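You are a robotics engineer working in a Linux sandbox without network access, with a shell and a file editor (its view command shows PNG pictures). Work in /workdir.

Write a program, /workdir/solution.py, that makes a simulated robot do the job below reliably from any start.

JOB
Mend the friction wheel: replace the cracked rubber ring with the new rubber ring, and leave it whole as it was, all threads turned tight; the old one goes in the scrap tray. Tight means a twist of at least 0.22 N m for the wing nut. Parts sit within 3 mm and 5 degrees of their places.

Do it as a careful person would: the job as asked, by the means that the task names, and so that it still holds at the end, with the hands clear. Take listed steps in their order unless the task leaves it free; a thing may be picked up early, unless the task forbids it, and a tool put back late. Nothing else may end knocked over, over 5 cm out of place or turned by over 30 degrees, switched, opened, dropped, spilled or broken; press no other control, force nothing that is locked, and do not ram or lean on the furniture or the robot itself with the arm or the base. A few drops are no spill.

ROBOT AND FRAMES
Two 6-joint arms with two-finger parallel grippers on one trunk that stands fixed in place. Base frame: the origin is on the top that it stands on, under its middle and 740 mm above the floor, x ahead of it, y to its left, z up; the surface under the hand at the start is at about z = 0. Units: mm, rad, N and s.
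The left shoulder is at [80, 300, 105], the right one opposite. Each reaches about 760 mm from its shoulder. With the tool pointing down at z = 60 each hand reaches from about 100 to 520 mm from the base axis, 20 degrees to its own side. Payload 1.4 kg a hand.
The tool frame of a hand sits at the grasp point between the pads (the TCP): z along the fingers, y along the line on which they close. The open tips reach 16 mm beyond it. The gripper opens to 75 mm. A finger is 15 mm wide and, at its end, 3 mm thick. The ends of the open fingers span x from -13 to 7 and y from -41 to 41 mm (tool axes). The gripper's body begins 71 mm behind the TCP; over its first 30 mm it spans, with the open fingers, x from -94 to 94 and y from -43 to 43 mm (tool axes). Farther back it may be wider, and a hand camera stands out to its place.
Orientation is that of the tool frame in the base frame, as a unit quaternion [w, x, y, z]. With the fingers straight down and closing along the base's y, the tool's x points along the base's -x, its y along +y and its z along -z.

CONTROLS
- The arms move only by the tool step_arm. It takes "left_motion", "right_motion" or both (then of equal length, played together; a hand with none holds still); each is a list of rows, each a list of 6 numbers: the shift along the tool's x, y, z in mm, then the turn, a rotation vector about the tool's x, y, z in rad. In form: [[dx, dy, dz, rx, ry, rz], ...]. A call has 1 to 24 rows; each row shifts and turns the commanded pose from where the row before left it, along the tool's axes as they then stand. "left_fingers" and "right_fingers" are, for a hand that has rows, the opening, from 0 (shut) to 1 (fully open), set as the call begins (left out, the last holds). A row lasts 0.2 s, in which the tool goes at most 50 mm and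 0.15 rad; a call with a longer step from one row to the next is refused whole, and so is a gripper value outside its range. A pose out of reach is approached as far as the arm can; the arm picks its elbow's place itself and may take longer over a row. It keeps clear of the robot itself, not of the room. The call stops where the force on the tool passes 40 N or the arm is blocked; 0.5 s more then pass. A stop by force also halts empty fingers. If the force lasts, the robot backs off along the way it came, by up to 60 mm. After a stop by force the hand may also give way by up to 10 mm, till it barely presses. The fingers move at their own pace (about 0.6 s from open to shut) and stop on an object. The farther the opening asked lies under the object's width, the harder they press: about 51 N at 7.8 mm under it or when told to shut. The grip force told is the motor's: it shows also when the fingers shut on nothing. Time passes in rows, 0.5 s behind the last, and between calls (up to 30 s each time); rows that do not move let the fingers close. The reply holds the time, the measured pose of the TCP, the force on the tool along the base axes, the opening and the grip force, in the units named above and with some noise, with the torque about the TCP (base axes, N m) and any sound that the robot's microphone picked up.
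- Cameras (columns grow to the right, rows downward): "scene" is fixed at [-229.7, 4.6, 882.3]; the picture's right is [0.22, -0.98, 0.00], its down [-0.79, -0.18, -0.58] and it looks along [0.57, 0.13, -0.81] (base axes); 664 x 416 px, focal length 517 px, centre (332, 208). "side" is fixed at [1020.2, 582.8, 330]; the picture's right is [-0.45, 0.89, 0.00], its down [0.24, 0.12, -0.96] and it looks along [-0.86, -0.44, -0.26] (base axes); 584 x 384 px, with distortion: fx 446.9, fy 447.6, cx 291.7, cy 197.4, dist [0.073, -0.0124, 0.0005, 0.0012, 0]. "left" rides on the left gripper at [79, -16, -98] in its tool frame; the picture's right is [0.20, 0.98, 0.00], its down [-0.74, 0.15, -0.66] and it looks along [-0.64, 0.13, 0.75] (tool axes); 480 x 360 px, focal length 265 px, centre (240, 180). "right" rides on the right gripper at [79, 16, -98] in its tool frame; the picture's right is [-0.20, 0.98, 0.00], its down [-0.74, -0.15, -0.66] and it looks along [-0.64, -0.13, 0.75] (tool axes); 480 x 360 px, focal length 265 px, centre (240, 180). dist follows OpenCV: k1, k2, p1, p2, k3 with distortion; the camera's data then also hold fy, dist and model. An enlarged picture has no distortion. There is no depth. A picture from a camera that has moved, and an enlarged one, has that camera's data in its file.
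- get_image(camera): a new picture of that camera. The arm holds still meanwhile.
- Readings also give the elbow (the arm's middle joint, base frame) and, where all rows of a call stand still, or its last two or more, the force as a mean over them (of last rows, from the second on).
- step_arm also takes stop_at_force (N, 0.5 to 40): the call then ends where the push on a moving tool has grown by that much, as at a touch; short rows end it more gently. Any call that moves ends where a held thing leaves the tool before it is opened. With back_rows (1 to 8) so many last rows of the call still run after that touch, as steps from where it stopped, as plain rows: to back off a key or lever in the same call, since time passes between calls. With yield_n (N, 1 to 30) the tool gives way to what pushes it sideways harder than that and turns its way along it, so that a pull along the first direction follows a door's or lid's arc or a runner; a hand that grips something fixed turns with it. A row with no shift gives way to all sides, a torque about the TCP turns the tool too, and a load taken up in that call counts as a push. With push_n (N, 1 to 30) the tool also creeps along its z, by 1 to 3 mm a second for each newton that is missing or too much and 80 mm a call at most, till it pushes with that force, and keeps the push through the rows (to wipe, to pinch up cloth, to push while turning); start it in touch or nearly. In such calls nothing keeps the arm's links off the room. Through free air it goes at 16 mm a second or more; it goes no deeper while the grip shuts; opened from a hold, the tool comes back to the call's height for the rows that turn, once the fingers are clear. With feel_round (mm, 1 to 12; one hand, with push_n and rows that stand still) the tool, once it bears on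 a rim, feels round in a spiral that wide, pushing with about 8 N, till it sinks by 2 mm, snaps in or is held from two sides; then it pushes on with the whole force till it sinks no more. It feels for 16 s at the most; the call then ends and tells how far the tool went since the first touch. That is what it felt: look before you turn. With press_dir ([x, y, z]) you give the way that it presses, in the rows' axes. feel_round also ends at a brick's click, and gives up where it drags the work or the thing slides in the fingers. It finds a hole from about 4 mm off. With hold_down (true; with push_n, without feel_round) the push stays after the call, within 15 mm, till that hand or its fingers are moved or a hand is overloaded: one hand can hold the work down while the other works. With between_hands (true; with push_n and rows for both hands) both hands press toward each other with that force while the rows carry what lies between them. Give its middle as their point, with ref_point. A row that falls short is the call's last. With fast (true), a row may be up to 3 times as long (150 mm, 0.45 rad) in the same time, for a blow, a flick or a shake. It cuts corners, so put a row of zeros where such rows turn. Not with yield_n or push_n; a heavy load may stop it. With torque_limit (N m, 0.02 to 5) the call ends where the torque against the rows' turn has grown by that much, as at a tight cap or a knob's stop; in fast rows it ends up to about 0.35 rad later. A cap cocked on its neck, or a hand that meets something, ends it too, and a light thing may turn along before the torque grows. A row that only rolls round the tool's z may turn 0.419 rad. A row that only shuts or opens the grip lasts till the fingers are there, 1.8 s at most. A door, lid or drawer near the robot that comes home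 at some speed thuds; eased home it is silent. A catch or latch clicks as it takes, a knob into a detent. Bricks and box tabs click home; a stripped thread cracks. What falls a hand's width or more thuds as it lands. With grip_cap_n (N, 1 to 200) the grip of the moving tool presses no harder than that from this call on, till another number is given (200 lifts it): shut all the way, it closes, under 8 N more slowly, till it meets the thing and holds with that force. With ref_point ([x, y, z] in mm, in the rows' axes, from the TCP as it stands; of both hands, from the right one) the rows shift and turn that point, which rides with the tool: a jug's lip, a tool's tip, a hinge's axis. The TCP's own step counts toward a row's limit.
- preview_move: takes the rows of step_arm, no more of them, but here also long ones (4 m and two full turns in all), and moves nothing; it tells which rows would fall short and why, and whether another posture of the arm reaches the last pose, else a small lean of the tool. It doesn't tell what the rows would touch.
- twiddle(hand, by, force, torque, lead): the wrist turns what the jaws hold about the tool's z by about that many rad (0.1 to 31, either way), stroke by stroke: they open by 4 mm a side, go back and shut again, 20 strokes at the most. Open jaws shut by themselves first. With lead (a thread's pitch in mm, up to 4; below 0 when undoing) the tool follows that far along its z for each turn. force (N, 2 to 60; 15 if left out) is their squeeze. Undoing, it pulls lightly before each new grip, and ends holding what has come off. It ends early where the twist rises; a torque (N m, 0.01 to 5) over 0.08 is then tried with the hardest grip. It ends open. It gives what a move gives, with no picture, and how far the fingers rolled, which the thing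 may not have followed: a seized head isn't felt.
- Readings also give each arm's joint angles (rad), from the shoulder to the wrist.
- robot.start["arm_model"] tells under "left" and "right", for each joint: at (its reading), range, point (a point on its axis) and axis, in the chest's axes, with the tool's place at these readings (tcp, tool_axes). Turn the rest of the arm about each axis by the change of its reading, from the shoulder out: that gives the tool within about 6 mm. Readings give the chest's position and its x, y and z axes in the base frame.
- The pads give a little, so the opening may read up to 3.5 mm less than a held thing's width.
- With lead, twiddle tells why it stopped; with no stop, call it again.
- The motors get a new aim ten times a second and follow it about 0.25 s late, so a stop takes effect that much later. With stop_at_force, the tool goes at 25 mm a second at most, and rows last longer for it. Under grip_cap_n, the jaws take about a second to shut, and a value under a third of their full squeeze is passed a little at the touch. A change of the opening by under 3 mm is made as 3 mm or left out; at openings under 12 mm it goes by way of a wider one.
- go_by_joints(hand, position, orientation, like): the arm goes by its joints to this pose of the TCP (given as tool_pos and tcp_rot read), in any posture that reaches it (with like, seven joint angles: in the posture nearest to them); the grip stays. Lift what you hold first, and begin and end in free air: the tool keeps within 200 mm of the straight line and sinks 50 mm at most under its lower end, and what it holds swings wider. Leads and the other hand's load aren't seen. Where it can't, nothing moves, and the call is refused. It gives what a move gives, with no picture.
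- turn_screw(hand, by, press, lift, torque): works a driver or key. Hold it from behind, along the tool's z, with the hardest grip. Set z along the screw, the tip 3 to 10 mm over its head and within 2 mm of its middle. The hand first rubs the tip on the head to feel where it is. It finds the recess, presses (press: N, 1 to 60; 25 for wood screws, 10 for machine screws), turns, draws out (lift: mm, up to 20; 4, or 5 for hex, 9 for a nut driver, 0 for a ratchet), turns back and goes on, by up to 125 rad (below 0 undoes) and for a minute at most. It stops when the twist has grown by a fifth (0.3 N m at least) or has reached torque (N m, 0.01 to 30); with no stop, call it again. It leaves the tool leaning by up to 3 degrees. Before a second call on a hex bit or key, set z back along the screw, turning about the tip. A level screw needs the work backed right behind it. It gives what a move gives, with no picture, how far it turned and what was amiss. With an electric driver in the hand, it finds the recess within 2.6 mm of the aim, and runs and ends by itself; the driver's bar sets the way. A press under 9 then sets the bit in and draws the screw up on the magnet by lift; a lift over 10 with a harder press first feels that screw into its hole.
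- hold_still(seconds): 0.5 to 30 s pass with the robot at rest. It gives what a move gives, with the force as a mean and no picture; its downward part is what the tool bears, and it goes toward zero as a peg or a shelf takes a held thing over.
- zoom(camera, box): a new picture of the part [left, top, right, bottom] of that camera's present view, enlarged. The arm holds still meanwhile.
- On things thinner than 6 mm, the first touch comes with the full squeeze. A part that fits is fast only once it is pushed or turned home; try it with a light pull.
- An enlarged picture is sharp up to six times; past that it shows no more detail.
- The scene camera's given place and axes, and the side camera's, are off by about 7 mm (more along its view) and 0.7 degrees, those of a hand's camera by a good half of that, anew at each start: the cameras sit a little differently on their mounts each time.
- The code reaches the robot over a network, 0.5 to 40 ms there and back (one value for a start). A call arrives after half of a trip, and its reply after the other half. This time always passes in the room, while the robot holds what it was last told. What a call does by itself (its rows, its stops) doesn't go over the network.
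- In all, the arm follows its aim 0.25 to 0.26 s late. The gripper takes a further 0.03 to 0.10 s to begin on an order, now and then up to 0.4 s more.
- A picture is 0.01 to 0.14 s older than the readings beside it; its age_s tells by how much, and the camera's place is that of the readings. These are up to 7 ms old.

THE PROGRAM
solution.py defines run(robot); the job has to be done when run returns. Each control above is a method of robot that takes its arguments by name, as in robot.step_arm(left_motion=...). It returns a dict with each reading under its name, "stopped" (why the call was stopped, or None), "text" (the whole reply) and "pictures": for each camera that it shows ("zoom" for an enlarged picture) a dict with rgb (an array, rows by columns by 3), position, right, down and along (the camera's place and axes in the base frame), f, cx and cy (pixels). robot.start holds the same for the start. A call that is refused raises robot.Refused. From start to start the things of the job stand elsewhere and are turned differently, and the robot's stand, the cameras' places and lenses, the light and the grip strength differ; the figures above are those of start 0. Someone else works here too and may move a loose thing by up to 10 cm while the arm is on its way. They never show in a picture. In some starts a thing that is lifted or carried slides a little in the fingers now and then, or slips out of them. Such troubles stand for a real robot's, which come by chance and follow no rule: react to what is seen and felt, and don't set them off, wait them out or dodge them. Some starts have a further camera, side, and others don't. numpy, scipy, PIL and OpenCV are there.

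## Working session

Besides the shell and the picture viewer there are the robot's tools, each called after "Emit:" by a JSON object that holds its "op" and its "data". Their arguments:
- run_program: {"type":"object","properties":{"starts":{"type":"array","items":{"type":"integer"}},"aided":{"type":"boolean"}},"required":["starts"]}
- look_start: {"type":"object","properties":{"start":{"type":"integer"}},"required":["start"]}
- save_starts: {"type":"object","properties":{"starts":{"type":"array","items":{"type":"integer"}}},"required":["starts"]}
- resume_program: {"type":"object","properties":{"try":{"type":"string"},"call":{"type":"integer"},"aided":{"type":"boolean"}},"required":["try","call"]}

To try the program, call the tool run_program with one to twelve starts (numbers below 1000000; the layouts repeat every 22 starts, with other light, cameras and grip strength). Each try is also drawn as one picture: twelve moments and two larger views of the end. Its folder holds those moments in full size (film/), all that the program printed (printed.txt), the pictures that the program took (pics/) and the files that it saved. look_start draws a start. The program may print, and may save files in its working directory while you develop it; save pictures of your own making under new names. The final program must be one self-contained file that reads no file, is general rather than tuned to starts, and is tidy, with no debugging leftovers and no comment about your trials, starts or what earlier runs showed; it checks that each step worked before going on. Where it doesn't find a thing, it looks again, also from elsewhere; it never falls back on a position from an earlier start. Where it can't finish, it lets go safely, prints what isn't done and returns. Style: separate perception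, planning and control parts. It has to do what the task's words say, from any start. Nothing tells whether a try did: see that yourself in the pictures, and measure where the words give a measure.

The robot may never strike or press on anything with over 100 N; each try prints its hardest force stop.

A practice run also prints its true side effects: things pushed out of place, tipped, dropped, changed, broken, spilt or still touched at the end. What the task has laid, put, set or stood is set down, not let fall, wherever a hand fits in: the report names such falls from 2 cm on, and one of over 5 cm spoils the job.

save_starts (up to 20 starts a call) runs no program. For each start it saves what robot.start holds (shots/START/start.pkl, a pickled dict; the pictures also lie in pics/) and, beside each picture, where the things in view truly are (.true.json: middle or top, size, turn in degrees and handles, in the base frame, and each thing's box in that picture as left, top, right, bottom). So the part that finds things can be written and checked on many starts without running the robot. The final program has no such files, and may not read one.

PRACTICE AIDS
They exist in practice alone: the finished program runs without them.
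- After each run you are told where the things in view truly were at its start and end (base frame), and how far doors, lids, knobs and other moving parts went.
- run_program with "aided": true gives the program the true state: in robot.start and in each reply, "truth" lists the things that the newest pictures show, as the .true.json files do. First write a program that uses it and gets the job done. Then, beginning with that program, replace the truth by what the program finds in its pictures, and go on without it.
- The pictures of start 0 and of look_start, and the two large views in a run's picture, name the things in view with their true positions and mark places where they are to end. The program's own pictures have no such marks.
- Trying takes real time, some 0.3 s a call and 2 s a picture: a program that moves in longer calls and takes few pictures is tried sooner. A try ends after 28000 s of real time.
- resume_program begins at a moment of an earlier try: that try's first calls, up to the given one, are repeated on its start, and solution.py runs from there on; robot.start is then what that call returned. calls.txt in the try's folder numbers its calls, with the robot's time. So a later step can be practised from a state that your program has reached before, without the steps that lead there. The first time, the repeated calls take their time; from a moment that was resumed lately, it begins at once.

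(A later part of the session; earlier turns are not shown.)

Emit:
{"op": "run_program", "data": {"starts": [40,41,42,43,44,45,46,47,48,49,50,51]}}

```text
start 40: the program ran to its end; ended at 1029 s after 565 calls; force stops 0; side effects: none; picture: runs/024_start40/film.png
truly, at the start (base frame, mm): new rubber ring middle [149.0, -97.0, 8.0], turned 80.0 degrees; clamp plate middle [368.0, 127.0, 56.0], turned -135.0 degrees; wing nut middle [336.0, 95.0, 59.0], turned -135.0 degrees; wing nut middle [411.0, 116.0, 59.0], turned -135.0 degrees; wing nut middle [356.0, 171.0, 59.0], turned -135.0 degrees; cracked rubber ring middle [368.0, 127.0, 38.0], turned -135.0 degrees; scrap top [583.0, 258.0, 4.0], turned -112.0 degrees; scrap tray middle [583.0, 258.0, 15.0], turned -112.0 degrees; leaflet middle [585.0, -110.0, 133.0], turned -135.0 degrees
truly, at the end (base frame, mm): new rubber ring middle [369.0, 127.0, 38.0], turned 121.0 degrees; clamp plate middle [368.0, 127.0, 56.0], turned -135.0 degrees; wing nut middle [336.0, 95.0, 58.0], turned 18.0 degrees; wing nut middle [411.0, 116.0, 58.0], turned -31.0 degrees; wing nut middle [356.0, 171.0, 58.0], turned 37.0 degrees; cracked rubber ring middle [581.0, 260.0, 12.0], turned -70.0 degrees; scrap top [583.0, 258.0, 4.0], turned -112.0 degrees; leaflet middle [585.0, -110.0, 133.0], turned -135.0 degrees; scrap tray middle [583.0, 258.0, 15.0], turned -112.0 degrees

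start 41: the program ran to its end; ended at 1088 s after 584 calls; force stops 0; side effects: none; picture: runs/024_start41/film.png
truly, at the start (base frame, mm): new rubber ring middle [203.0, -47.0, 8.0], turned 174.0 degrees; clamp plate middle [368.0, 127.0, 56.0], turned -135.0 degrees; wing nut middle [336.0, 95.0, 59.0], turned -135.0 degrees; wing nut middle [411.0, 116.0, 59.0], turned -135.0 degrees; wing nut middle [356.0, 171.0, 59.0], turned -135.0 degrees; cracked rubber ring middle [368.0, 127.0, 38.0], turned -135.0 degrees; scrap top [594.0, 274.0, 4.0], turned -131.0 degrees; scrap tray middle [594.0, 274.0, 15.0], turned -131.0 degrees; leaflet middle [652.0, -16.0, 133.0], turned -139.0 degrees
truly, at the end (base frame, mm): new rubber ring middle [368.0, 127.0, 38.0], turned -156.0 degrees; clamp plate middle [369.0, 127.0, 56.0], turned -135.0 degrees; wing nut middle [336.0, 95.0, 58.0], turned 29.0 degrees; wing nut middle [411.0, 116.0, 58.0], turned -109.0 degrees; wing nut middle [356.0, 171.0, 58.0], turned 36.0 degrees; cracked rubber ring middle [589.0, 274.0, 12.0], turned -88.0 degrees; scrap top [594.0, 274.0, 4.0], turned -131.0 degrees; scrap tray middle [594.0, 274.0, 15.0], turned -131.0 degrees

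start 42: the program ran to its end; ended at 1080 s after 601 calls; force stops 0; side effects: none; picture: runs/024_start42/film.png
truly, at the start (base frame, mm): new rubber ring middle [252.0, -234.0, 8.0], turned 130.0 degrees; clamp plate middle [368.0, 127.0, 56.0], turned -135.0 degrees; wing nut middle [336.0, 95.0, 59.0], turned -135.0 degrees; wing nut middle [411.0, 116.0, 59.0], turned -135.0 degrees; wing nut middle [356.0, 171.0, 59.0], turned -135.0 degrees; cracked rubber ring middle [368.0, 127.0, 38.0], turned -135.0 degrees; scrap top [518.0, 392.0, 4.0], turned -162.0 degrees; scrap tray middle [518.0, 392.0, 15.0], turned -162.0 degrees; leaflet middle [599.0, -9.0, 133.0], turned -117.0 degrees
truly, at the end (base frame, mm): new rubber ring middle [369.0, 127.0, 38.0], turned -164.0 degrees; clamp plate middle [369.0, 127.0, 56.0], turned -135.0 degrees; wing nut middle [336.0, 95.0, 58.0], turned 17.0 degrees; wing nut middle [411.0, 116.0, 58.0], turned 22.0 degrees; wing nut middle [356.0, 171.0, 58.0], turned 37.0 degrees; cracked rubber ring middle [518.0, 395.0, 12.0], turned -31.0 degrees; scrap top [518.0, 392.0, 4.0], turned -162.0 degrees; scrap tray middle [518.0, 392.0, 15.0], turned -162.0 degrees

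start 43: the program ran to its end; ended at 1087 s after 596 calls; force stops 0; side effects: none; picture: runs/024_start43/film.png
truly, at the start (base frame, mm): new rubber ring middle [558.0, -378.0, 8.0], turned 67.0 degrees; clamp plate middle [368.0, -127.0, 56.0], turned -45.0 degrees; wing nut middle [400.0, -159.0, 59.0], turned -45.0 degrees; wing nut middle [379.0, -84.0, 59.0], turned -45.0 degrees; wing nut middle [324.0, -139.0, 59.0], turned -45.0 degrees; cracked rubber ring middle [368.0, -127.0, 38.0], turned -45.0 degrees; scrap top [260.0, 81.0, 4.0], turned -35.0 degrees; scrap tray middle [260.0, 81.0, 15.0], turned -35.0 degrees; leaflet middle [625.0, 66.0, 133.0], turned -49.0 degrees
truly, at the end (base frame, mm): new rubber ring middle [369.0, -128.0, 38.0], turned 98.0 degrees; clamp plate middle [368.0, -128.0, 56.0], turned -45.0 degrees; wing nut middle [400.0, -159.0, 58.0], turned -70.0 degrees; wing nut middle [379.0, -84.0, 58.0], turned -80.0 degrees; wing nut middle [324.0, -139.0, 58.0], turned -88.0 degrees; cracked rubber ring middle [270.0, 91.0, 12.0], turned 11.0 degrees; scrap top [260.0, 81.0, 4.0], turned -35.0 degrees; scrap tray middle [260.0, 81.0, 15.0], turned -35.0 degrees

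start 44: the program ran to its end; ended at 1077 s after 595 calls; force stops 0; side effects: none; picture: runs/024_start44/film.png
truly, at the start (base frame, mm): new rubber ring middle [258.0, -267.0, 8.0], turned 77.0 degrees; clamp plate middle [332.0, 92.0, 56.0], turned -135.0 degrees; wing nut middle [301.0, 60.0, 59.0], turned -135.0 degrees; wing nut middle [376.0, 80.0, 59.0], turned -135.0 degrees; wing nut middle [321.0, 135.0, 59.0], turned -135.0 degrees; cracked rubber ring middle [332.0, 92.0, 38.0], turned -135.0 degrees; scrap top [446.0, 331.0, 4.0], turned -147.0 degrees; scrap tray middle [446.0, 331.0, 15.0], turned -147.0 degrees; leaflet middle [606.0, -34.0, 133.0], turned -135.0 degrees
truly, at the end (base frame, mm): new rubber ring middle [333.0, 92.0, 38.0], turned 171.0 degrees; clamp plate middle [332.0, 92.0, 56.0], turned -135.0 degrees; wing nut middle [301.0, 60.0, 58.0], turned 13.0 degrees; wing nut middle [376.0, 80.0, 58.0], turned 22.0 degrees; wing nut middle [321.0, 135.0, 58.0], turned 33.0 degrees; cracked rubber ring middle [445.0, 333.0, 12.0], turned -99.0 degrees; scrap top [446.0, 331.0, 4.0], turned -147.0 degrees; scrap tray middle [446.0, 331.0, 15.0], turned -147.0 degrees

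start 45: the program ran to its end; ended at 1065 s after 587 calls; force stops 0; side effects: none; picture: runs/024_start45/film.png
truly, at the start (base frame, mm): new rubber ring middle [145.0, 78.0, 8.0], turned -43.0 degrees; clamp plate middle [332.0, 233.0, 56.0], turned -135.0 degrees; wing nut middle [301.0, 202.0, 59.0], turned -135.0 degrees; wing nut middle [376.0, 222.0, 59.0], turned -135.0 degrees; wing nut middle [321.0, 277.0, 59.0], turned -135.0 degrees; cracked rubber ring middle [332.0, 233.0, 38.0], turned -135.0 degrees; scrap top [473.0, 499.0, 4.0], turned -155.0 degrees; leaflet middle [591.0, 147.0, 133.0], turned -149.0 degrees; scrap tray middle [473.0, 499.0, 15.0], turned -155.0 degrees
truly, at the end (base frame, mm): new rubber ring middle [333.0, 233.0, 38.0], turned -5.0 degrees; clamp plate middle [333.0, 233.0, 56.0], turned -134.0 degrees; wing nut middle [301.0, 202.0, 58.0], turned -135.0 degrees; wing nut middle [376.0, 222.0, 58.0], turned -131.0 degrees; wing nut middle [321.0, 277.0, 58.0], turned -127.0 degrees; cracked rubber ring middle [469.0, 500.0, 12.0], turned -59.0 degrees; scrap top [473.0, 499.0, 4.0], turned -155.0 degrees; scrap tray middle [473.0, 499.0, 15.0], turned -155.0 degrees; leaflet middle [591.0, 147.0, 133.0], turned -149.0 degrees

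start 46: the program ran to its end; ended at 1073 s after 556 calls; force stops 0; side effects: none; picture: runs/024_start46/film.png
truly, at the start (base frame, mm): new rubber ring middle [147.0, -128.0, 8.0], turned -113.0 degrees; clamp plate middle [297.0, 127.0, 56.0], turned -135.0 degrees; wing nut middle [265.0, 95.0, 59.0], turned -135.0 degrees; wing nut middle [340.0, 116.0, 59.0], turned -135.0 degrees; wing nut middle [285.0, 171.0, 59.0], turned -135.0 degrees; cracked rubber ring middle [297.0, 127.0, 38.0], turned -135.0 degrees; scrap top [492.0, 270.0, 4.0], turned -167.0 degrees; scrap tray middle [492.0, 270.0, 15.0], turned -167.0 degrees; leaflet middle [551.0, -69.0, 133.0], turned -135.0 degrees
truly, at the end (base frame, mm): new rubber ring middle [297.0, 128.0, 38.0], turned -76.0 degrees; clamp plate middle [297.0, 128.0, 56.0], turned -135.0 degrees; wing nut middle [265.0, 95.0, 58.0], turned 12.0 degrees; wing nut middle [340.0, 116.0, 58.0], turned 34.0 degrees; wing nut middle [285.0, 171.0, 58.0], turned -152.0 degrees; cracked rubber ring middle [489.0, 270.0, 12.0], turned 174.0 degrees; scrap top [492.0, 270.0, 4.0], turned -167.0 degrees; scrap tray middle [492.0, 270.0, 15.0], turned -167.0 degrees; leaflet middle [551.0, -69.0, 133.0], turned -135.0 degrees

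start 47: the program ran to its end; ended at 1123 s after 612 calls; force stops 0; side effects: none; picture: runs/024_start47/film.png
truly, at the start (base frame, mm): new rubber ring middle [203.0, -145.0, 8.0], turned 104.0 degrees; clamp plate middle [368.0, 198.0, 56.0], turned -135.0 degrees; wing nut middle [336.0, 166.0, 59.0], turned -135.0 degrees; wing nut middle [411.0, 186.0, 59.0], turned -135.0 degrees; wing nut middle [356.0, 241.0, 59.0], turned -135.0 degrees; cracked rubber ring middle [368.0, 198.0, 38.0], turned -135.0 degrees; scrap top [589.0, 397.0, 4.0], turned -145.0 degrees; scrap tray middle [589.0, 397.0, 15.0], turned -145.0 degrees; leaflet middle [617.0, 36.0, 133.0], turned -133.0 degrees
truly, at the end (base frame, mm): new rubber ring middle [368.0, 197.0, 38.0], turned 147.0 degrees; clamp plate middle [368.0, 198.0, 56.0], turned -135.0 degrees; wing nut middle [336.0, 166.0, 58.0], turned 35.0 degrees; wing nut middle [411.0, 186.0, 58.0], turned -171.0 degrees; wing nut middle [356.0, 241.0, 58.0], turned -158.0 degrees; cracked rubber ring middle [586.0, 399.0, 12.0], turned -17.0 degrees; scrap top [589.0, 397.0, 4.0], turned -145.0 degrees; scrap tray middle [589.0, 397.0, 15.0], turned -145.0 degrees

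start 48: the program ran to its end; ended at 1076 s after 583 calls; force stops 0; side effects: none; picture: runs/024_start48/film.png
truly, at the start (base frame, mm): new rubber ring middle [200.0, 57.0, 8.0], turned -154.0 degrees; clamp plate middle [438.0, 198.0, 56.0], turned -135.0 degrees; wing nut middle [407.0, 166.0, 59.0], turned -135.0 degrees; wing nut middle [482.0, 186.0, 59.0], turned -135.0 degrees; wing nut middle [427.0, 241.0, 59.0], turned -135.0 degrees; cracked rubber ring middle [438.0, 198.0, 38.0], turned -135.0 degrees; scrap top [661.0, 441.0, 4.0], turned -151.0 degrees; scrap tray middle [661.0, 441.0, 15.0], turned -151.0 degrees; leaflet middle [612.0, -21.0, 133.0], turned -144.0 degrees
truly, at the end (base frame, mm): new rubber ring middle [440.0, 198.0, 38.0], turned -130.0 degrees; clamp plate middle [439.0, 198.0, 56.0], turned -135.0 degrees; wing nut middle [407.0, 166.0, 58.0], turned -128.0 degrees; wing nut middle [482.0, 186.0, 58.0], turned -150.0 degrees; wing nut middle [427.0, 241.0, 58.0], turned -138.0 degrees; cracked rubber ring middle [658.0, 442.0, 12.0], turned -166.0 degrees; scrap top [661.0, 441.0, 4.0], turned -151.0 degrees

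start 49: the program ran to its end; ended at 1033 s after 562 calls; force stops 0; side effects: none; picture: runs/024_start49/film.png
truly, at the start (base frame, mm): new rubber ring middle [198.0, 40.0, 8.0], turned -148.0 degrees; clamp plate middle [403.0, 233.0, 56.0], turned -135.0 degrees; wing nut middle [371.0, 202.0, 59.0], turned -135.0 degrees; wing nut middle [447.0, 222.0, 59.0], turned -135.0 degrees; wing nut middle [391.0, 277.0, 59.0], turned -135.0 degrees; cracked rubber ring middle [403.0, 233.0, 38.0], turned -135.0 degrees; scrap top [561.0, 480.0, 4.0], turned -151.0 degrees; scrap tray middle [561.0, 480.0, 15.0], turned -151.0 degrees; leaflet middle [694.0, 121.0, 133.0], turned -126.0 degrees
truly, at the end (base frame, mm): new rubber ring middle [403.0, 233.0, 38.0], turned -117.0 degrees; clamp plate middle [402.0, 234.0, 56.0], turned -135.0 degrees; wing nut middle [371.0, 202.0, 58.0], turned -127.0 degrees; wing nut middle [447.0, 222.0, 58.0], turned -127.0 degrees; wing nut middle [391.0, 277.0, 58.0], turned -124.0 degrees; cracked rubber ring middle [561.0, 480.0, 12.0], turned -164.0 degrees; scrap top [561.0, 480.0, 4.0], turned -151.0 degrees; scrap tray middle [561.0, 480.0, 15.0], turned -151.0 degrees

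start 50: the program ran to its end; ended at 1105 s after 598 calls; force stops 0; side effects: none; picture: runs/024_start50/film.png
truly, at the start (base frame, mm): new rubber ring middle [264.0, -153.0, 8.0], turned -15.0 degrees; clamp plate middle [438.0, 198.0, 56.0], turned -135.0 degrees; wing nut middle [407.0, 166.0, 59.0], turned -135.0 degrees; wing nut middle [482.0, 186.0, 59.0], turned -135.0 degrees; wing nut middle [427.0, 241.0, 59.0], turned -135.0 degrees; cracked rubber ring middle [438.0, 198.0, 38.0], turned -135.0 degrees; scrap top [613.0, 403.0, 4.0], turned -160.0 degrees; scrap tray middle [613.0, 403.0, 15.0], turned -160.0 degrees; leaflet middle [692.0, 66.0, 133.0], turned -136.0 degrees
truly, at the end (base frame, mm): new rubber ring middle [439.0, 197.0, 38.0], turned 42.0 degrees; clamp plate middle [438.0, 198.0, 56.0], turned -135.0 degrees; wing nut middle [407.0, 166.0, 58.0], turned -146.0 degrees; wing nut middle [482.0, 186.0, 58.0], turned -167.0 degrees; wing nut middle [427.0, 241.0, 58.0], turned -126.0 degrees; cracked rubber ring middle [612.0, 405.0, 12.0], turned -169.0 degrees; scrap top [613.0, 403.0, 4.0], turned -160.0 degrees

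start 51: the program ran to its end; ended at 1023 s after 561 calls; force stops 0; side effects: none; picture: runs/024_start51/film.png
truly, at the start (base frame, mm): new rubber ring middle [205.0, -6.0, 8.0], turned -135.0 degrees; clamp plate middle [403.0, 163.0, 56.0], turned -135.0 degrees; wing nut middle [371.0, 131.0, 59.0], turned -135.0 degrees; wing nut middle [447.0, 151.0, 59.0], turned -135.0 degrees; wing nut middle [391.0, 206.0, 59.0], turned -135.0 degrees; cracked rubber ring middle [403.0, 163.0, 38.0], turned -135.0 degrees; scrap top [531.0, 432.0, 4.0], turned -110.0 degrees; scrap tray middle [531.0, 432.0, 15.0], turned -110.0 degrees; leaflet middle [625.0, -74.0, 133.0], turned -133.0 degrees
truly, at the end (base frame, mm): new rubber ring middle [404.0, 162.0, 38.0], turned -164.0 degrees; clamp plate middle [403.0, 164.0, 56.0], turned -135.0 degrees; wing nut middle [371.0, 131.0, 58.0], turned 38.0 degrees; wing nut middle [447.0, 151.0, 58.0], turned -144.0 degrees; wing nut middle [391.0, 206.0, 58.0], turned 99.0 degrees; cracked rubber ring middle [538.0, 431.0, 12.0], turned -71.0 degrees; scrap top [531.0, 432.0, 4.0], turned -110.0 degrees; scrap tray middle [531.0, 432.0, 15.0], turned -110.0 degrees
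```

```bash
cd /workdir; for d in runs/024_start*; do echo "== $d: $(cat $d/printed.txt | head -3)"; grep -E "MISSED|SLIP|FAILED|CRASH|TEXT" $d/out.txt | cut -c1-220; grep -E "tight at" $d/out.txt | awk '{for(i=1;i<=NF;i++) if($i=="T") printf "%s ", $(i+1)} END{print ""}'; grep inspect $d/out.txt | cut -c1-160; done
```

```text
== runs/024_start40: 
0.56 0.55 0.6 0.68 0.75 0.77 
[559 1020s] inspect [123  25  21  22  14  14] [132  48  48  32  21  32] [-1.2 -1.9 -0.9 -0.   0.  -0. ]
== runs/024_start41: 
[271 521s] MISSED the new ring didn't go down into its place
0.74 0.59 0.55 0.84 0.72 0.65 
[578 1078s] inspect [130  46  23  23  17  20] [134  48  48  32  20  32] [-1.  -0.3 -0.3 -0.   0.  -0. ]
== runs/024_start42: 
0.67 0.71 0.55 0.58 0.63 0.55 
[595 1070s] inspect [129  48  26  27  10  21] [133  48  48  32  13  32] [-0.4 -0.2 -0.1 -0.   0.   0. ]
== runs/024_start43: 
[45 76s] TEXT ['stopped in row 13 (right hand): the held thing left the tool; the commanded pose is now the measured one'] 0.0
[45 76s] MISSED the fingers lost nut 1
0.62 0.6 0.57 0.54 0.66 0.86 
[590 1077s] inspect [126  48  16  18  20  25] [131  48  48  32  32  32] [-0.9  1.3 -0.1 -0.  -0.   0. ]
== runs/024_start44: 
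0.66 0.64 0.64 0.57 0.9 0.79 
[587 1066s] inspect [129  33  20  24   6  24] [132  48  48  32  11  32] [-0.5  0.1  0.  -0.   0.  -0. ]
[589 1067s] inspect [137  23  16  24  28  27] [144  23  23  32  32  32] [ 0.8 -1.3 -1.  -0.   0.   0. ]
== runs/024_start45: 
0.76 0.53 0.62 0.73 0.81 0.56 
[581 1056s] inspect [141  48  42  28  25  21] [144  48  48  32  32  32] [ 0.1  0.7 -0.1 -0.   0.  -0. ]
== runs/024_start46: 
0.56 0.53 0.53 0.6 0.63 0.54 
[548 1061s] inspect [133  48  33  26   8  32] [136  48  48  32  12  32] [ 0.5  0.7 -0.1 -0.   0.  -0. ]
[550 1063s] inspect [138  20  19  27  30  32] [143  20  21  32  32  32] [ 0.8  1.  -0.3  0.   0.   0. ]
== runs/024_start47: 
0.64 0.54 0.79 0.75 0.87 0.58 
[606 1114s] inspect [131  48  35  28  20  20] [133  48  48  32  26  32] [-0.  -0.8 -0.5 -0.   0.  -0. ]
== runs/024_start48: 
[466 870s] MISSED the fingers came down on nut 3
0.56 0.64 0.75 1.02 0.61 0.69 
[577 1066s] inspect [136  48  40  26  27  27] [139  48  48  32  32  32] [ 0.5  1.2  0.2  0.  -0.  -0. ]
== runs/024_start49: 
[251 496s] MISSED the new ring isn't where it was
0.64 0.54 0.54 0.6 0.59 0.61 
[556 1024s] inspect [140  48  38  17  10  30] [145  48  48  32  32  32] [ 0.1  1.6  0.  -0.   0.  -0. ]
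== runs/024_start50: 
[325 589s] TEXT ['stopped in row 5 (left hand): the held thing left the tool; the commanded pose is now the measured one'] 0.0
[325 589s] SLIP plate [350.  356.3  22.7] yaw 17 tilt 1.0 []
[325 589s] MISSED the plate slipped out of the fingers
0.53 0.55 0.72 0.63 0.71 0.6 
[592 1095s] inspect [130  48  33  20  16  22] [132  48  48  32  29  32] [-0.3  1.7  0.2 -0.   0.  -0. ]
== runs/024_start51: 
[261 496s] TEXT ['stopped in row 8 (left hand): the held thing left the tool; the commanded pose is now the measured one'] 0.0
[261 496s] SLIP new ring [368.9 137.9  84.5] yaw -36 tilt 0.7 []
[261 496s] MISSED the new ring slipped out of the fingers
0.73 0.53 0.56 0.55 0.58 0.68 
[555 1013s] inspect [131  48  36  15  14  25] [135  48  48  32  28  32] [ 1.4  1.4  1.  -0.  -0.  -0. ]
```

View /workdir/runs/024_start47/film.png

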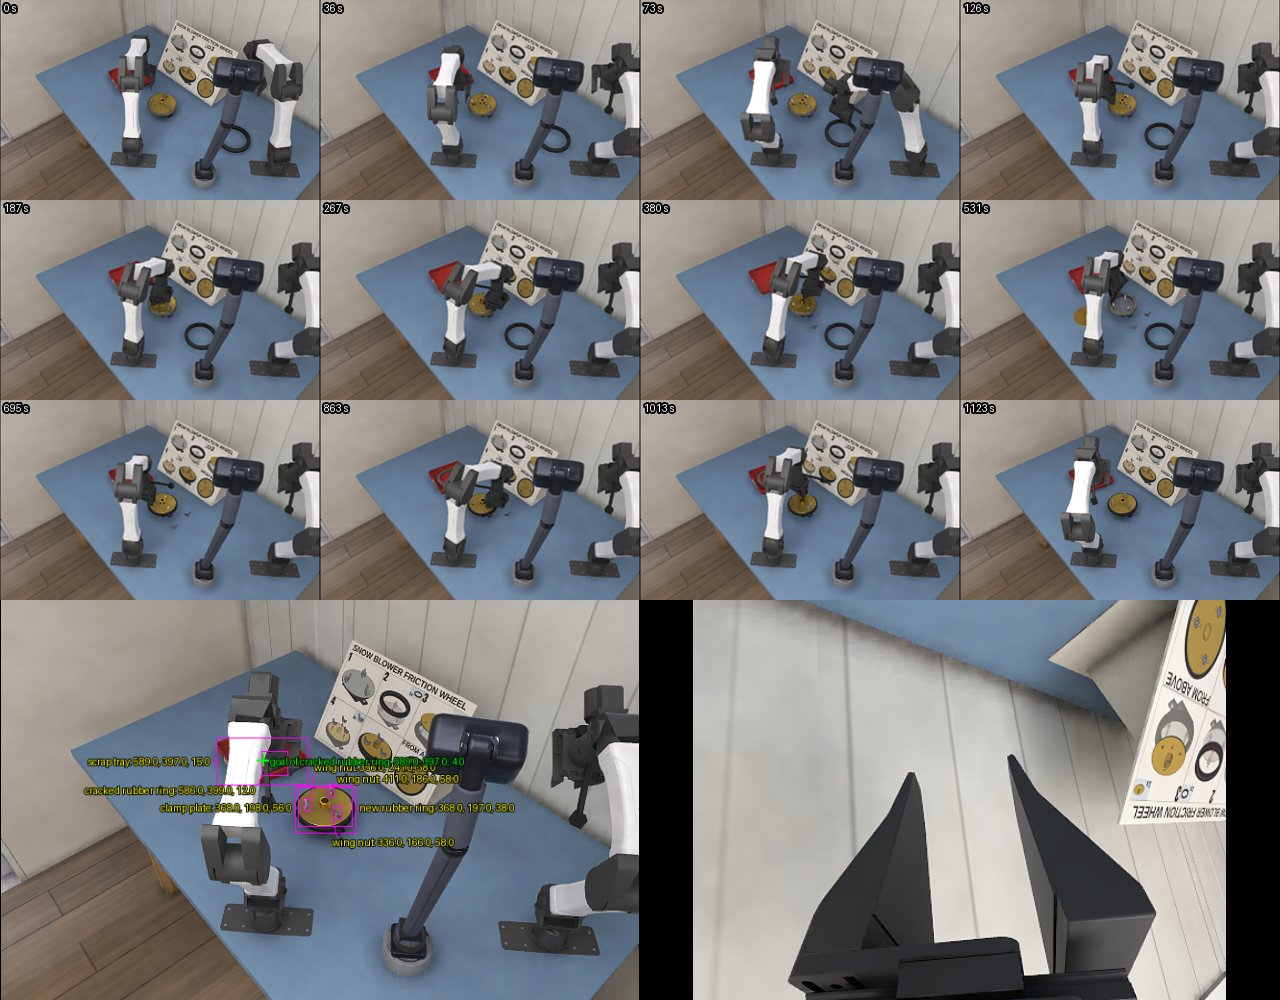

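```bash
cd /workdir; for s in 41 43 48 49 50 51; do echo "== $s"; grep -n "MISSED" runs/024_start$s/out.txt | head -1 | cut -d: -f1 | while read n; do sed -n "$((n-7)),$((n+10))p" runs/024_start$s/out.txt | cut -c1-190; done; done
```

```text
== 41
[246 494s] ===== seat the new ring (ck 9)
[248 498s] locate new ring 0.69 [199.3 -48.6   0.8] yaw 0 tilt 0.3 []
[248 498s] plan new ring (0.0, 1, 0, 2) roll -0
[250 500s] close [201.  -48.5   1.4] yaw -68 tilt 0.3 []
[255 507s] ring up  o 15.7 F [-0.4 -0.3 -1.7] T -0.01 p [264.5 -23.9  91.4] h -10 []
[258 511s] refit None
[271 521s] put new ring gap 10.8  o 15.7 F [ 0.5 -0.3  0.7] T 0.0 p [407.2 177.4  59.2] h -21 []
[271 521s] MISSED the new ring didn't go down into its place
[274 524s] refit [ 4.2  0.1  1.9 -2.6 -3.4 -0. ]
[289 536s] put new ring gap 0.7  o 15.7 F [ 3.6 -1.3  4.1] T 0.04 p [407.4 176.2  50.4] h -21 []
[294 541s] locate new ring 0.02 [364.9 121.4  30.6] yaw -0 tilt 0.1 []
[294 541s] lies at [-1.6  1.   0.6] 0.1209796901219833
[294 541s] ===== put the clamp plate back (ck 8)
[296 543s] locate plate 0.78 [275.9 279.9  -3.7] yaw 3 tilt 0.3 []
[298 545s] close [275.3 280.1  -1.8] yaw 3 tilt 0.3 []
[303 552s] plate up  o 24.9 F [ 0.8 -0.3 -4.1] T 0.01 p [276.8 279.2  94.5] h 0 []
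[306 556s] refit [-1.  -0.6  0.9 -0.   0.1 -0.2]
[317 564s] plate gap 0.0  o 24.9 F [ 2.2 -1.1  4.3] T -0.03 p [365.9 122.3  65.5] h 6 []
== 43
[34 54s] stud [98 43 28 20  0 24] [100  48  48  32   0  32] [-0.3 -0.5  1.6]
[37 56s] wings 135.0 51.71863623807084 None
[39 59s] wings 135.0 49.266719679880026 None
[43 68s]   ~stroke 48.5  o 13.0 F [  0.6  -1.5 -11.1] T -0.01 p [-0.9 -0.2  5.2] h 110 None
[44 72s]   ~regrip  o 30.0 F [-0.1  0.7  0.4] T -0.01 p [0.8 1.  6.3] h -90 None
[45 76s] TEXT ['stopped in row 13 (right hand): the held thing left the tool; the commanded pose is now the measured one'] 0.0
[45 76s]   ~stroke 49.2 STOP o 0.0 F [-1.7 -0.3 -0.4] T -0.03 p [-1.  -2.9 11.9] h 90 None
[45 76s] MISSED the fingers lost nut 1
[49 82s] wings 111.0 51.536236114750125 None
[51 86s] wings 111.0 49.50198363201653 None
[57 98s]   ~stroke 49.2  o 15.2 F [-1.4 -0.8 -7.1] T -0.02 p [-2.   0.5  0.7] h 110 None
[58 102s]   ~regrip  o 30.2 F [ 0.2 -0.4  0.2] T -0.02 p [-0.1  0.9 -0.9] h -90 None
[59 106s]   ~stroke 49.9  o 14.5 F [-1.1 -1.5 -5.3] T -0.03 p [-0.4 -0.6 -0.1] h 90 None
[60 110s]   ~regrip  o 30.5 F [ 3.9  2.  -0.3] T -0.01 p [-0.9 -0.   0.5] h -90 None
[61 113s]   ~stroke 50.5  o 14.5 F [-1.1 -1.5 -6.8] T 0.02 p [-0.5  0.2  1.6] h 89 None
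[62 117s]   ~regrip  o 30.5 F [ 2.   0.4 -0.1] T -0.01 p [ 0.3 -0.7 -2.2] h -90 None
[63 120s]   ~stroke 51.1  o 14.5 F [ 1.7  0.8 -5.4] T -0.07 p [-0.4 -0.2 -0. ] h 89 None
[64 124s]   ~regrip  o 30.5 F [2.5 1.  1.4] T 0.01 p [-1.1 -0.  -2.6] h -90 None
== 48
[439 835s] close [284.  169.6   0.3] yaw 129 tilt 0.0 None
[448 848s] refit [ 1.1  0.2 -1.4 -0.  -0.4  0. ]
[451 850s] stud [-0.9 -0.4  0. ]
[453 850s] stud [-1.4 -1.9  0. ]
[462 858s] nut gap -1.7  o 15.0 F [1.3 0.9 2.5] T -0.04 p [ 0.1 -0.3 -1.1] h 111 None
[465 865s] pull 0.7  o 14.7 F [-0.9  0.7 -6.8] T -0.02 p [ 0.2  0.9 -1.4] h -89 None
[466 870s]   ~regrip  o 29.7 F [1.9 0.  1.4] T -0.04 p [ 0.1 -3.   7.2] h 90 None
[466 870s] MISSED the fingers came down on nut 3
[470 875s] wings 72.0 56.74938353614846 None
[472 878s] wings 78.0 57.37107016451132 None
[477 886s]   ~stroke 55.7  o 15.4 F [-0.7 -0.8  0.8] T 0.04 p [-1.  -0.4 -0.9] h -89 None
[478 890s]   ~regrip  o 30.4 F [ 1.8  0.1 -0.2] T -0.02 p [-1.8 -0.7  0.7] h 90 None
[479 894s]   ~stroke 55.1  o 15.4 F [ 4.7 -2.7  1.9] T 0.06 p [-0.4  0.2 -0.7] h -89 None
[480 898s]   ~regrip  o 30.4 F [ 0.2 -0.2  0.7] T -0.03 p [ 0.5 -0.4  0.2] h 90 None
[481 901s]   ~stroke 54.4  o 15.4 F [-2.7  0.2  0. ] T 0.05 p [-0.5 -0.7 -2.6] h -89 None
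[482 906s]   ~regrip  o 30.4 F [ 4.1 -0.8  1.2] T 0.03 p [ 0.7 -0.1  1.7] h 90 None
[483 909s]   ~stroke 53.8  o 15.4 F [ 1.9 -0.9  3.1] T 0.01 p [-0.3 -0.2 -1.1] h -89 None
[484 913s]   ~regrip  o 30.4 F [-3.2  1.   0. ] T 0.02 p [-0.6 -0.6 -0.6] h 90 None
== 49
[245 486s] locate tray 0.72 [560.4 479.4  -0.8] yaw 28 tilt 0.3 []
[247 488s] locate old ring 0.03 [560.2 477.1   7.8] yaw 0 tilt 0.8 []
[247 488s] lies at [-1.3 -1.9  4.6] 0.5247381747586781
[247 488s] ===== seat the new ring (ck 9)
[249 493s] locate new ring 0.76 [196.   42.3   3.2] yaw -0 tilt 1.0 []
[249 493s] plan new ring (0.0, 1, 0, 5) roll 0
[251 496s] close None []
[251 496s] MISSED the new ring isn't where it was
[256 500s] locate new ring 0.77 [163.7 -26.    6. ] yaw -0 tilt 1.1 []
[256 500s] plan new ring (0.0, 1, 0, 5) roll 0
[258 502s] close [165.  -27.7   6.1] yaw -72 tilt 0.9 []
[263 509s] ring up  o 15.6 F [ 0.1  1.  -1.4] T -0.04 p [232.8  -9.2  90.6] h -12 []
[266 514s] refit [ 3.3  0.5  0.5 -0.8 -0.1 -0. ]
[285 528s] put new ring gap 0.8  o 15.5 F [ 3.  -0.3  5.3] T 0.04 p [445.  286.2  49.1] h -39 []
[290 533s] locate new ring 0.03 [401.4 232.   31.1] yaw -0 tilt 0.5 []
[290 533s] lies at [-0.7  2.5  1.1] 0.49464077880731866
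[290 533s] ===== put the clamp plate back (ck 8)
[292 536s] locate plate 0.78 [263.6 350.3  -3. ] yaw 10 tilt 1.0 []
== 50
[316 579s] locate new ring 0.03 [438.9 196.7  30.9] yaw 0 tilt 0.3 []
[316 579s] lies at [-0.6  0.8  0.9] 0.34883937626449074
[316 579s] ===== put the clamp plate back (ck 8)
[318 581s] locate plate 0.78 [350.2 356.3  -3.9] yaw 17 tilt 0.8 []
[320 584s] close [350.4 356.2  -2.1] yaw 17 tilt 0.5 []
[325 589s] TEXT ['stopped in row 5 (left hand): the held thing left the tool; the commanded pose is now the measured one'] 0.0
[325 589s] SLIP plate [350.  356.3  22.7] yaw 17 tilt 1.0 []
[325 589s] MISSED the plate slipped out of the fingers
[328 592s] locate plate 0.77 [350.9 357.   -3.8] yaw 19 tilt 0.8 []
[330 594s] close [351.1 357.2  -2. ] yaw 19 tilt 0.6 []
[335 601s] plate up  o 24.7 F [ 0.1 -0.6 -3.5] T 0.01 p [351.1 358.   90.4] h -0 []
[338 604s] refit [-0.1  0.1  0.9 -0.1 -0.1 -0.2]
[349 613s] plate gap 1.5  o 24.7 F [ 4.7 -1.5  0.8] T 0.02 p [439.4 198.3  67.4] h -7 []
[350 615s] ===== screw nut 1 back on (ck 7)
[353 619s] locate nut 1 [308.2 235.8   0.6] yaw 144 tilt 0.0 None
[355 621s] close [308.4 235.2   0.1] yaw 144 tilt 0.0 None
[364 634s] refit [ 1.4 -0.4 -1.   0.  -0.2 -0. ]
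[367 635s] stud [ 0.  -1.1  0. ]
== 51
[251 479s] ===== seat the new ring (ck 9)
[253 484s] locate new ring 0.71 [207.2  -1.    4.1] yaw -0 tilt 0.8 []
[253 484s] plan new ring (0.0, 1, 0, 8) roll 0
[255 487s] close [208.4  -2.    4.1] yaw -64 tilt 0.8 []
[259 493s] ring up  o 16.4 F [-2.1  1.7 -2.2] T 0.03 p [270.1  27.2  93. ] h -12 []
[261 496s] TEXT ['stopped in row 8 (left hand): the held thing left the tool; the commanded pose is now the measured one'] 0.0
[261 496s] SLIP new ring [368.9 137.9  84.5] yaw -36 tilt 0.7 []
[261 496s] MISSED the new ring slipped out of the fingers
[265 499s] locate new ring 0.38 [338.2 100.7  20.5] yaw -0 tilt 15.1 []
[265 499s] plan new ring (0.0, 1, 9, 8) roll 50
[267 502s] close [340.6 101.6  19.6] yaw 14 tilt 15.1 []
[272 508s] ring up  o 16.4 F [ 0.3 -1.1 -1.7] T 0.01 p [324.5 169.9  96.6] h 41 []
[274 511s] refit [ 4.3  0.4  0.8 -0.9 -0.  -0. ]
[291 524s] put new ring gap 1.8  o 16.4 F [ 3.1 -1.1  4.4] T 0.11 p [437.2 226.5  50.2] h -20 []
[296 528s] locate new ring 0.02 [404.2 166.6  31.1] yaw -0 tilt 0.4 []
[296 528s] lies at [-0.7  1.   1.1] 0.43463050599885217
[296 528s] ===== put the clamp plate back (ck 8)
[298 531s] locate plate 0.78 [274.1 297.   -4.5] yaw 6 tilt 0.8 []
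```

```bash
cd /workdir; for f in xn xd xp ed mods; do echo "--- $f"; cat dev/$f.py; done; grep "=====" runs/024_start47/out.txt; ls runs
```

```text
--- xn
_put=Job.put_nut_down
_dropped=set()
def _drop(job,name):
    arm=job.arm
    if name in _dropped: return _put(job,name)
    _dropped.add(name);k=NUTS.index(name);c=job.wheel[:3,3]
    rng=np.random.default_rng(int(abs(arm.offsets.sum())*1e6)+k)
    roll=rng.uniform(-1.3,1.3);lean=0
    if k==0: p=job.table.parking_place(name,c,[arm.kinematics.shoulder],370);lean=0.6
    if k==1: p=c+rng.uniform(82,95)*direction(rng.uniform(0,6.28))
    if k==2: p=c+rng.uniform(20,62)*direction(rng.uniform(0,6.28));lean=rng.choice([0,0.5])
    t=tool_down(at_height(p,70 if k==0 else 100),arm.azimuth(p)+roll)@from_step([0,0,0,-lean*np.sign(roll),0,0])
    arm.travel(t);arm.holds=None;arm.follow([arm.aim]*4,26);arm.holds=name
    DEBUG.p('DROP',k,p)
    arm.follow([arm.aim]*3,0)
Job.put_nut_down=_drop
_att=Job.attempt
Job.attempt=lambda job,step:_att(job,step,3)
--- xd
def _run(robot):
    job=Job(robot);DEBUG.link=job.link
    job.get_ready();arm=job.arm;c=job.wheel[:3,3]
    rng=np.random.default_rng(int(abs(arm.offsets.sum())*1e6))
    job.locate(arm,'new ring')
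    job.table.place('tray',flat([900,0,0]))
    for v in lookouts(arm.kinematics)[1:3]:
        arm.travel(v,FULL_OPENING,roughly=True);job.look(arm)
    shots=[];done=[]
    for k,name in enumerate(NUTS):
        stud=job.sight_stud(k);w=Wrench(arm,name,stud,NUT_SEAT);w.undo();arm.rise()
        if k<2: p=job.table.parking_place(name,c,[arm.kinematics.shoulder],370)
        else: p=c+rng.uniform(20,62)*direction(rng.uniform(0,6.28))
        lean=[0.6,0,0][k];roll=rng.uniform(-1.3,1.3)
        t=tool_down(at_height(p,100),arm.azimuth(p)+roll)@from_step([0,0,0,lean,0,0]) if k else tool_down(at_height(p,80),arm.azimuth(p)+roll)@from_step([0,0,0,-lean*np.sign(roll),0,0])
        arm.travel(t);arm.holds=None;arm.follow([arm.aim]*4,22)
        arm.travel(viewpoint(arm.kinematics,p),FULL_OPENING,roughly=True);arm.look();wide=len(DEBUG.log)-1
        T=[t for t in DEBUG.log[-1][2]['truth'] if t['name']=='wing nut']
        W=np.array([t for t in DEBUG.log[-1][2]['truth'] if t['name']=='clamp plate'] [0]['centre']) if any(t['name']=='clamp plate' for t in DEBUG.log[-1][2]['truth']) else W
        T=[t for t in T if not(t['tilt']<3 and abs(t['centre'][2]-59)<1.5 and abs(apart(t['centre'],W)-45)<2) and all(apart(t['centre'],d)>3 for d in done)]
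        if not T: DEBUG.p('lost');continue
        t=T[0];done.append(t['centre']);q=np.array(t['centre'])-W+c;q[2]=NUT_SEAT if t['centre'][2]>40 else 0
        DEBUG.p('DROP',k,p,q,t['centre'],t['yaw'],t['tilt'])
        job.table.place(name,flat(q))
        ids=[]
        for r in (0,1.2,-1.2):
            g=grip_from_above(flat(q+np.r_[rng.normal(0,5,2),0]),arm.azimuth(q)+r,55 if apart(q,c)>150 or q[2]>40 else 100)
            arm.travel(g,FULL_OPENING if r else NUT_OPENING);arm.look(at_height(g[:3,3],q[2]+8),35);ids.append(len(DEBUG.log)-1)
        shots.append(dict(k=k,p=p,q=q,truth=t,wide=wide,ids=ids,wheel=job.wheel,things=dict(job.table.things)))
        _pk.dump(shots,open('drops.pkl','wb'))
--- xp
def _run(robot):
    link=Link(robot);DEBUG.link=link;arm=Arm(link,'left')
    np.set_printoptions(precision=3)
    def show(tag):
        DEBUG.p(tag,'cmd',arm.commanded,'read',arm.angles,arm.position.round(),arm.force,arm.reading('wrist_torque'))
    def go(p,h,lean):
        t=tool_down(p,h,lean);arm.follow(arm.line(arm.aim,t)+[t,t])
    for p,h in (([503,384],0.0),([509,300],0.0),([480,150],-0.3)):
        go(p+[71],h,0.09);show('start')
        for z in (80,88,96,104,112):
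            go(p+[z],h,0.09);show(z)
        link.call('get_image',camera='scene');link.call('get_image',camera='left')
        go(p+[71],h,0.09);show('back')
        go(p+[108],h,0.09);show('quick')
--- ed
def sub(f,a,b):
    f='/workdir/src/'+f+'.py';s=open(f).read();assert s.count(a)==1,(f,a,s.count(a));open(f,'w').write(s.replace(a,b))
def between(f,a,b,new):
    f='/workdir/src/'+f+'.py';s=open(f).read();assert s.count(a)==1,(a,s.count(a));i=s.index(a);j=s.index(b,i+1);open(f,'w').write(s[:i]+new+s[j:])
--- mods
import pickle,sys,json,glob,os
import numpy as np
exec(open("/workdir/dev/dbg.py").read())
for f in sorted(glob.glob('/workdir/src/p*.py')): exec(compile(open(f).read(),f,'exec'))
np.set_printoptions(precision=2,suppress=True,linewidth=200)
def pics(run,side='left'):
    L=pickle.load(open(f'/workdir/runs/{run}/log.pkl','rb'));N=pickle.load(open(f'/workdir/runs/{run}/notes.pkl','rb'))
    out=[]
    for n in N:
        i,pose,tool,op=n[:4]
        bal=n[4] if len(n)>4 else colour_balance(pickle.load(open('/workdir/shots/14/start.pkl','rb'))['pictures']['left']['rgb'])
        raw=list(L[i][2]['pictures'].values())[0]
        p=Picture(raw,bal,pose,gripper_hulls(tool,op));p.tool=tool;p.index=i;p.truth=L[i][2].get('truth');out.append(p)
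    return out
def ck(run,name): return pickle.load(open(f'/workdir/runs/{run}/ck_{name}.pkl','rb'))[1]
def draw(p,items,scale=2):
    im=cv2.resize(p.rgb[...,::-1],None,fx=scale,fy=scale,interpolation=cv2.INTER_CUBIC)
    for pts,col in items:
        pts=np.asarray(pts,float);uv=(p.project(pts) if pts.shape[-1]==3 else pts)
        for u in np.clip((uv.reshape(-1,2)+.5)*scale-.5,-99,9999): cv2.circle(im,(int(u[0]*8),int(u[1]*8)),8,col,-1,cv2.LINE_AA,3)
    return im
def drawfit(scale=2):
    p,pose,os_=DEBUG.fit
    return draw(p,[(apply(pose,o.points),(0,0,255)) for o in os_],scale)
def grid(ims,cols,out='/workdir/dev/a.png'):
    h=max(i.shape[0] for i in ims);w=max(i.shape[1] for i in ims)
    M=np.zeros(((len(ims)+cols-1)//cols*h,cols*w,3),np.uint8)
    for k,i in enumerate(ims): M[k//cols*h:k//cols*h+i.shape[0],k%cols*w:k%cols*w+i.shape[1]]=i
    cv2.imwrite(out,M)
def shot(s):
    S=pickle.load(open(f'/workdir/shots/{s}/start.pkl','rb'))
    T={t['name']:t for c in glob.glob(f'/workdir/shots/{s}/pics/*.true.json') for t in json.load(open(c))['things']}
    return S,T
[0 0s] ===== find the wheel (ck 18)
[18 25s] ===== find the tray (ck 17)
[28 40s] ===== find the new ring (ck 16)
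[71 95s] ===== find room for the clamp plate (ck 15)
[71 95s] ===== take off nut 1 (ck 14)
[120 222s] ===== take off nut 2 (ck 13)
[173 359s] ===== take off nut 3 (ck 12)
[222 488s] ===== take off the clamp plate (ck 11)
[253 518s] ===== lay the cracked ring in the scrap tray (ck 10)
[291 562s] ===== seat the new ring (ck 9)
[327 600s] ===== put the clamp plate back (ck 8)
[352 626s] ===== screw nut 1 back on (ck 7)
[417 767s] ===== screw nut 2 back on (ck 6)
[483 906s] ===== screw nut 3 back on (ck 5)
[555 1054s] ===== check that nut 1 is tight (ck 4)
[573 1075s] ===== check that nut 2 is tight (ck 3)
[591 1097s] ===== check that nut 3 is tight (ck 2)
[603 1111s] ===== check the mended wheel (ck 1)
003_start14
004_start14
005_start1
005_start14
005_start21
005_start4
006_start14
007_start14
008_start14
009_start14
010_start14
011_start14
012_start14
013_start14
014_start14
015_start14
016_start0
016_start14
016_start21
016_start4
017_start0
017_start1
017_start11
017_start13
017_start2
017_start20
017_start21
017_start3
017_start4
017_start6
017_start8
017_start9
018_start0
018_start1
018_start11
018_start13
018_start2
018_start20
018_start21
018_start3
018_start4
018_start6
018_start8
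018_start9
019_start13
020_start0
020_start10
020_start11
020_start13
020_start15
020_start16
020_start19
020_start2
020_start21
020_start5
020_start7
020_start8
021_start12
021_start14
021_start17
021_start18
021_start23
021_start24
021_start27
021_start29
021_start31
021_start34
021_start36
021_start39
022_start24
022_start27
022_start29
022_start34
023_start24
023_start27
023_start29
023_start34
024_start40
024_start41
024_start42
024_start43
024_start44
024_start45
024_start46
024_start47
024_start48
024_start49
024_start50
024_start51
```

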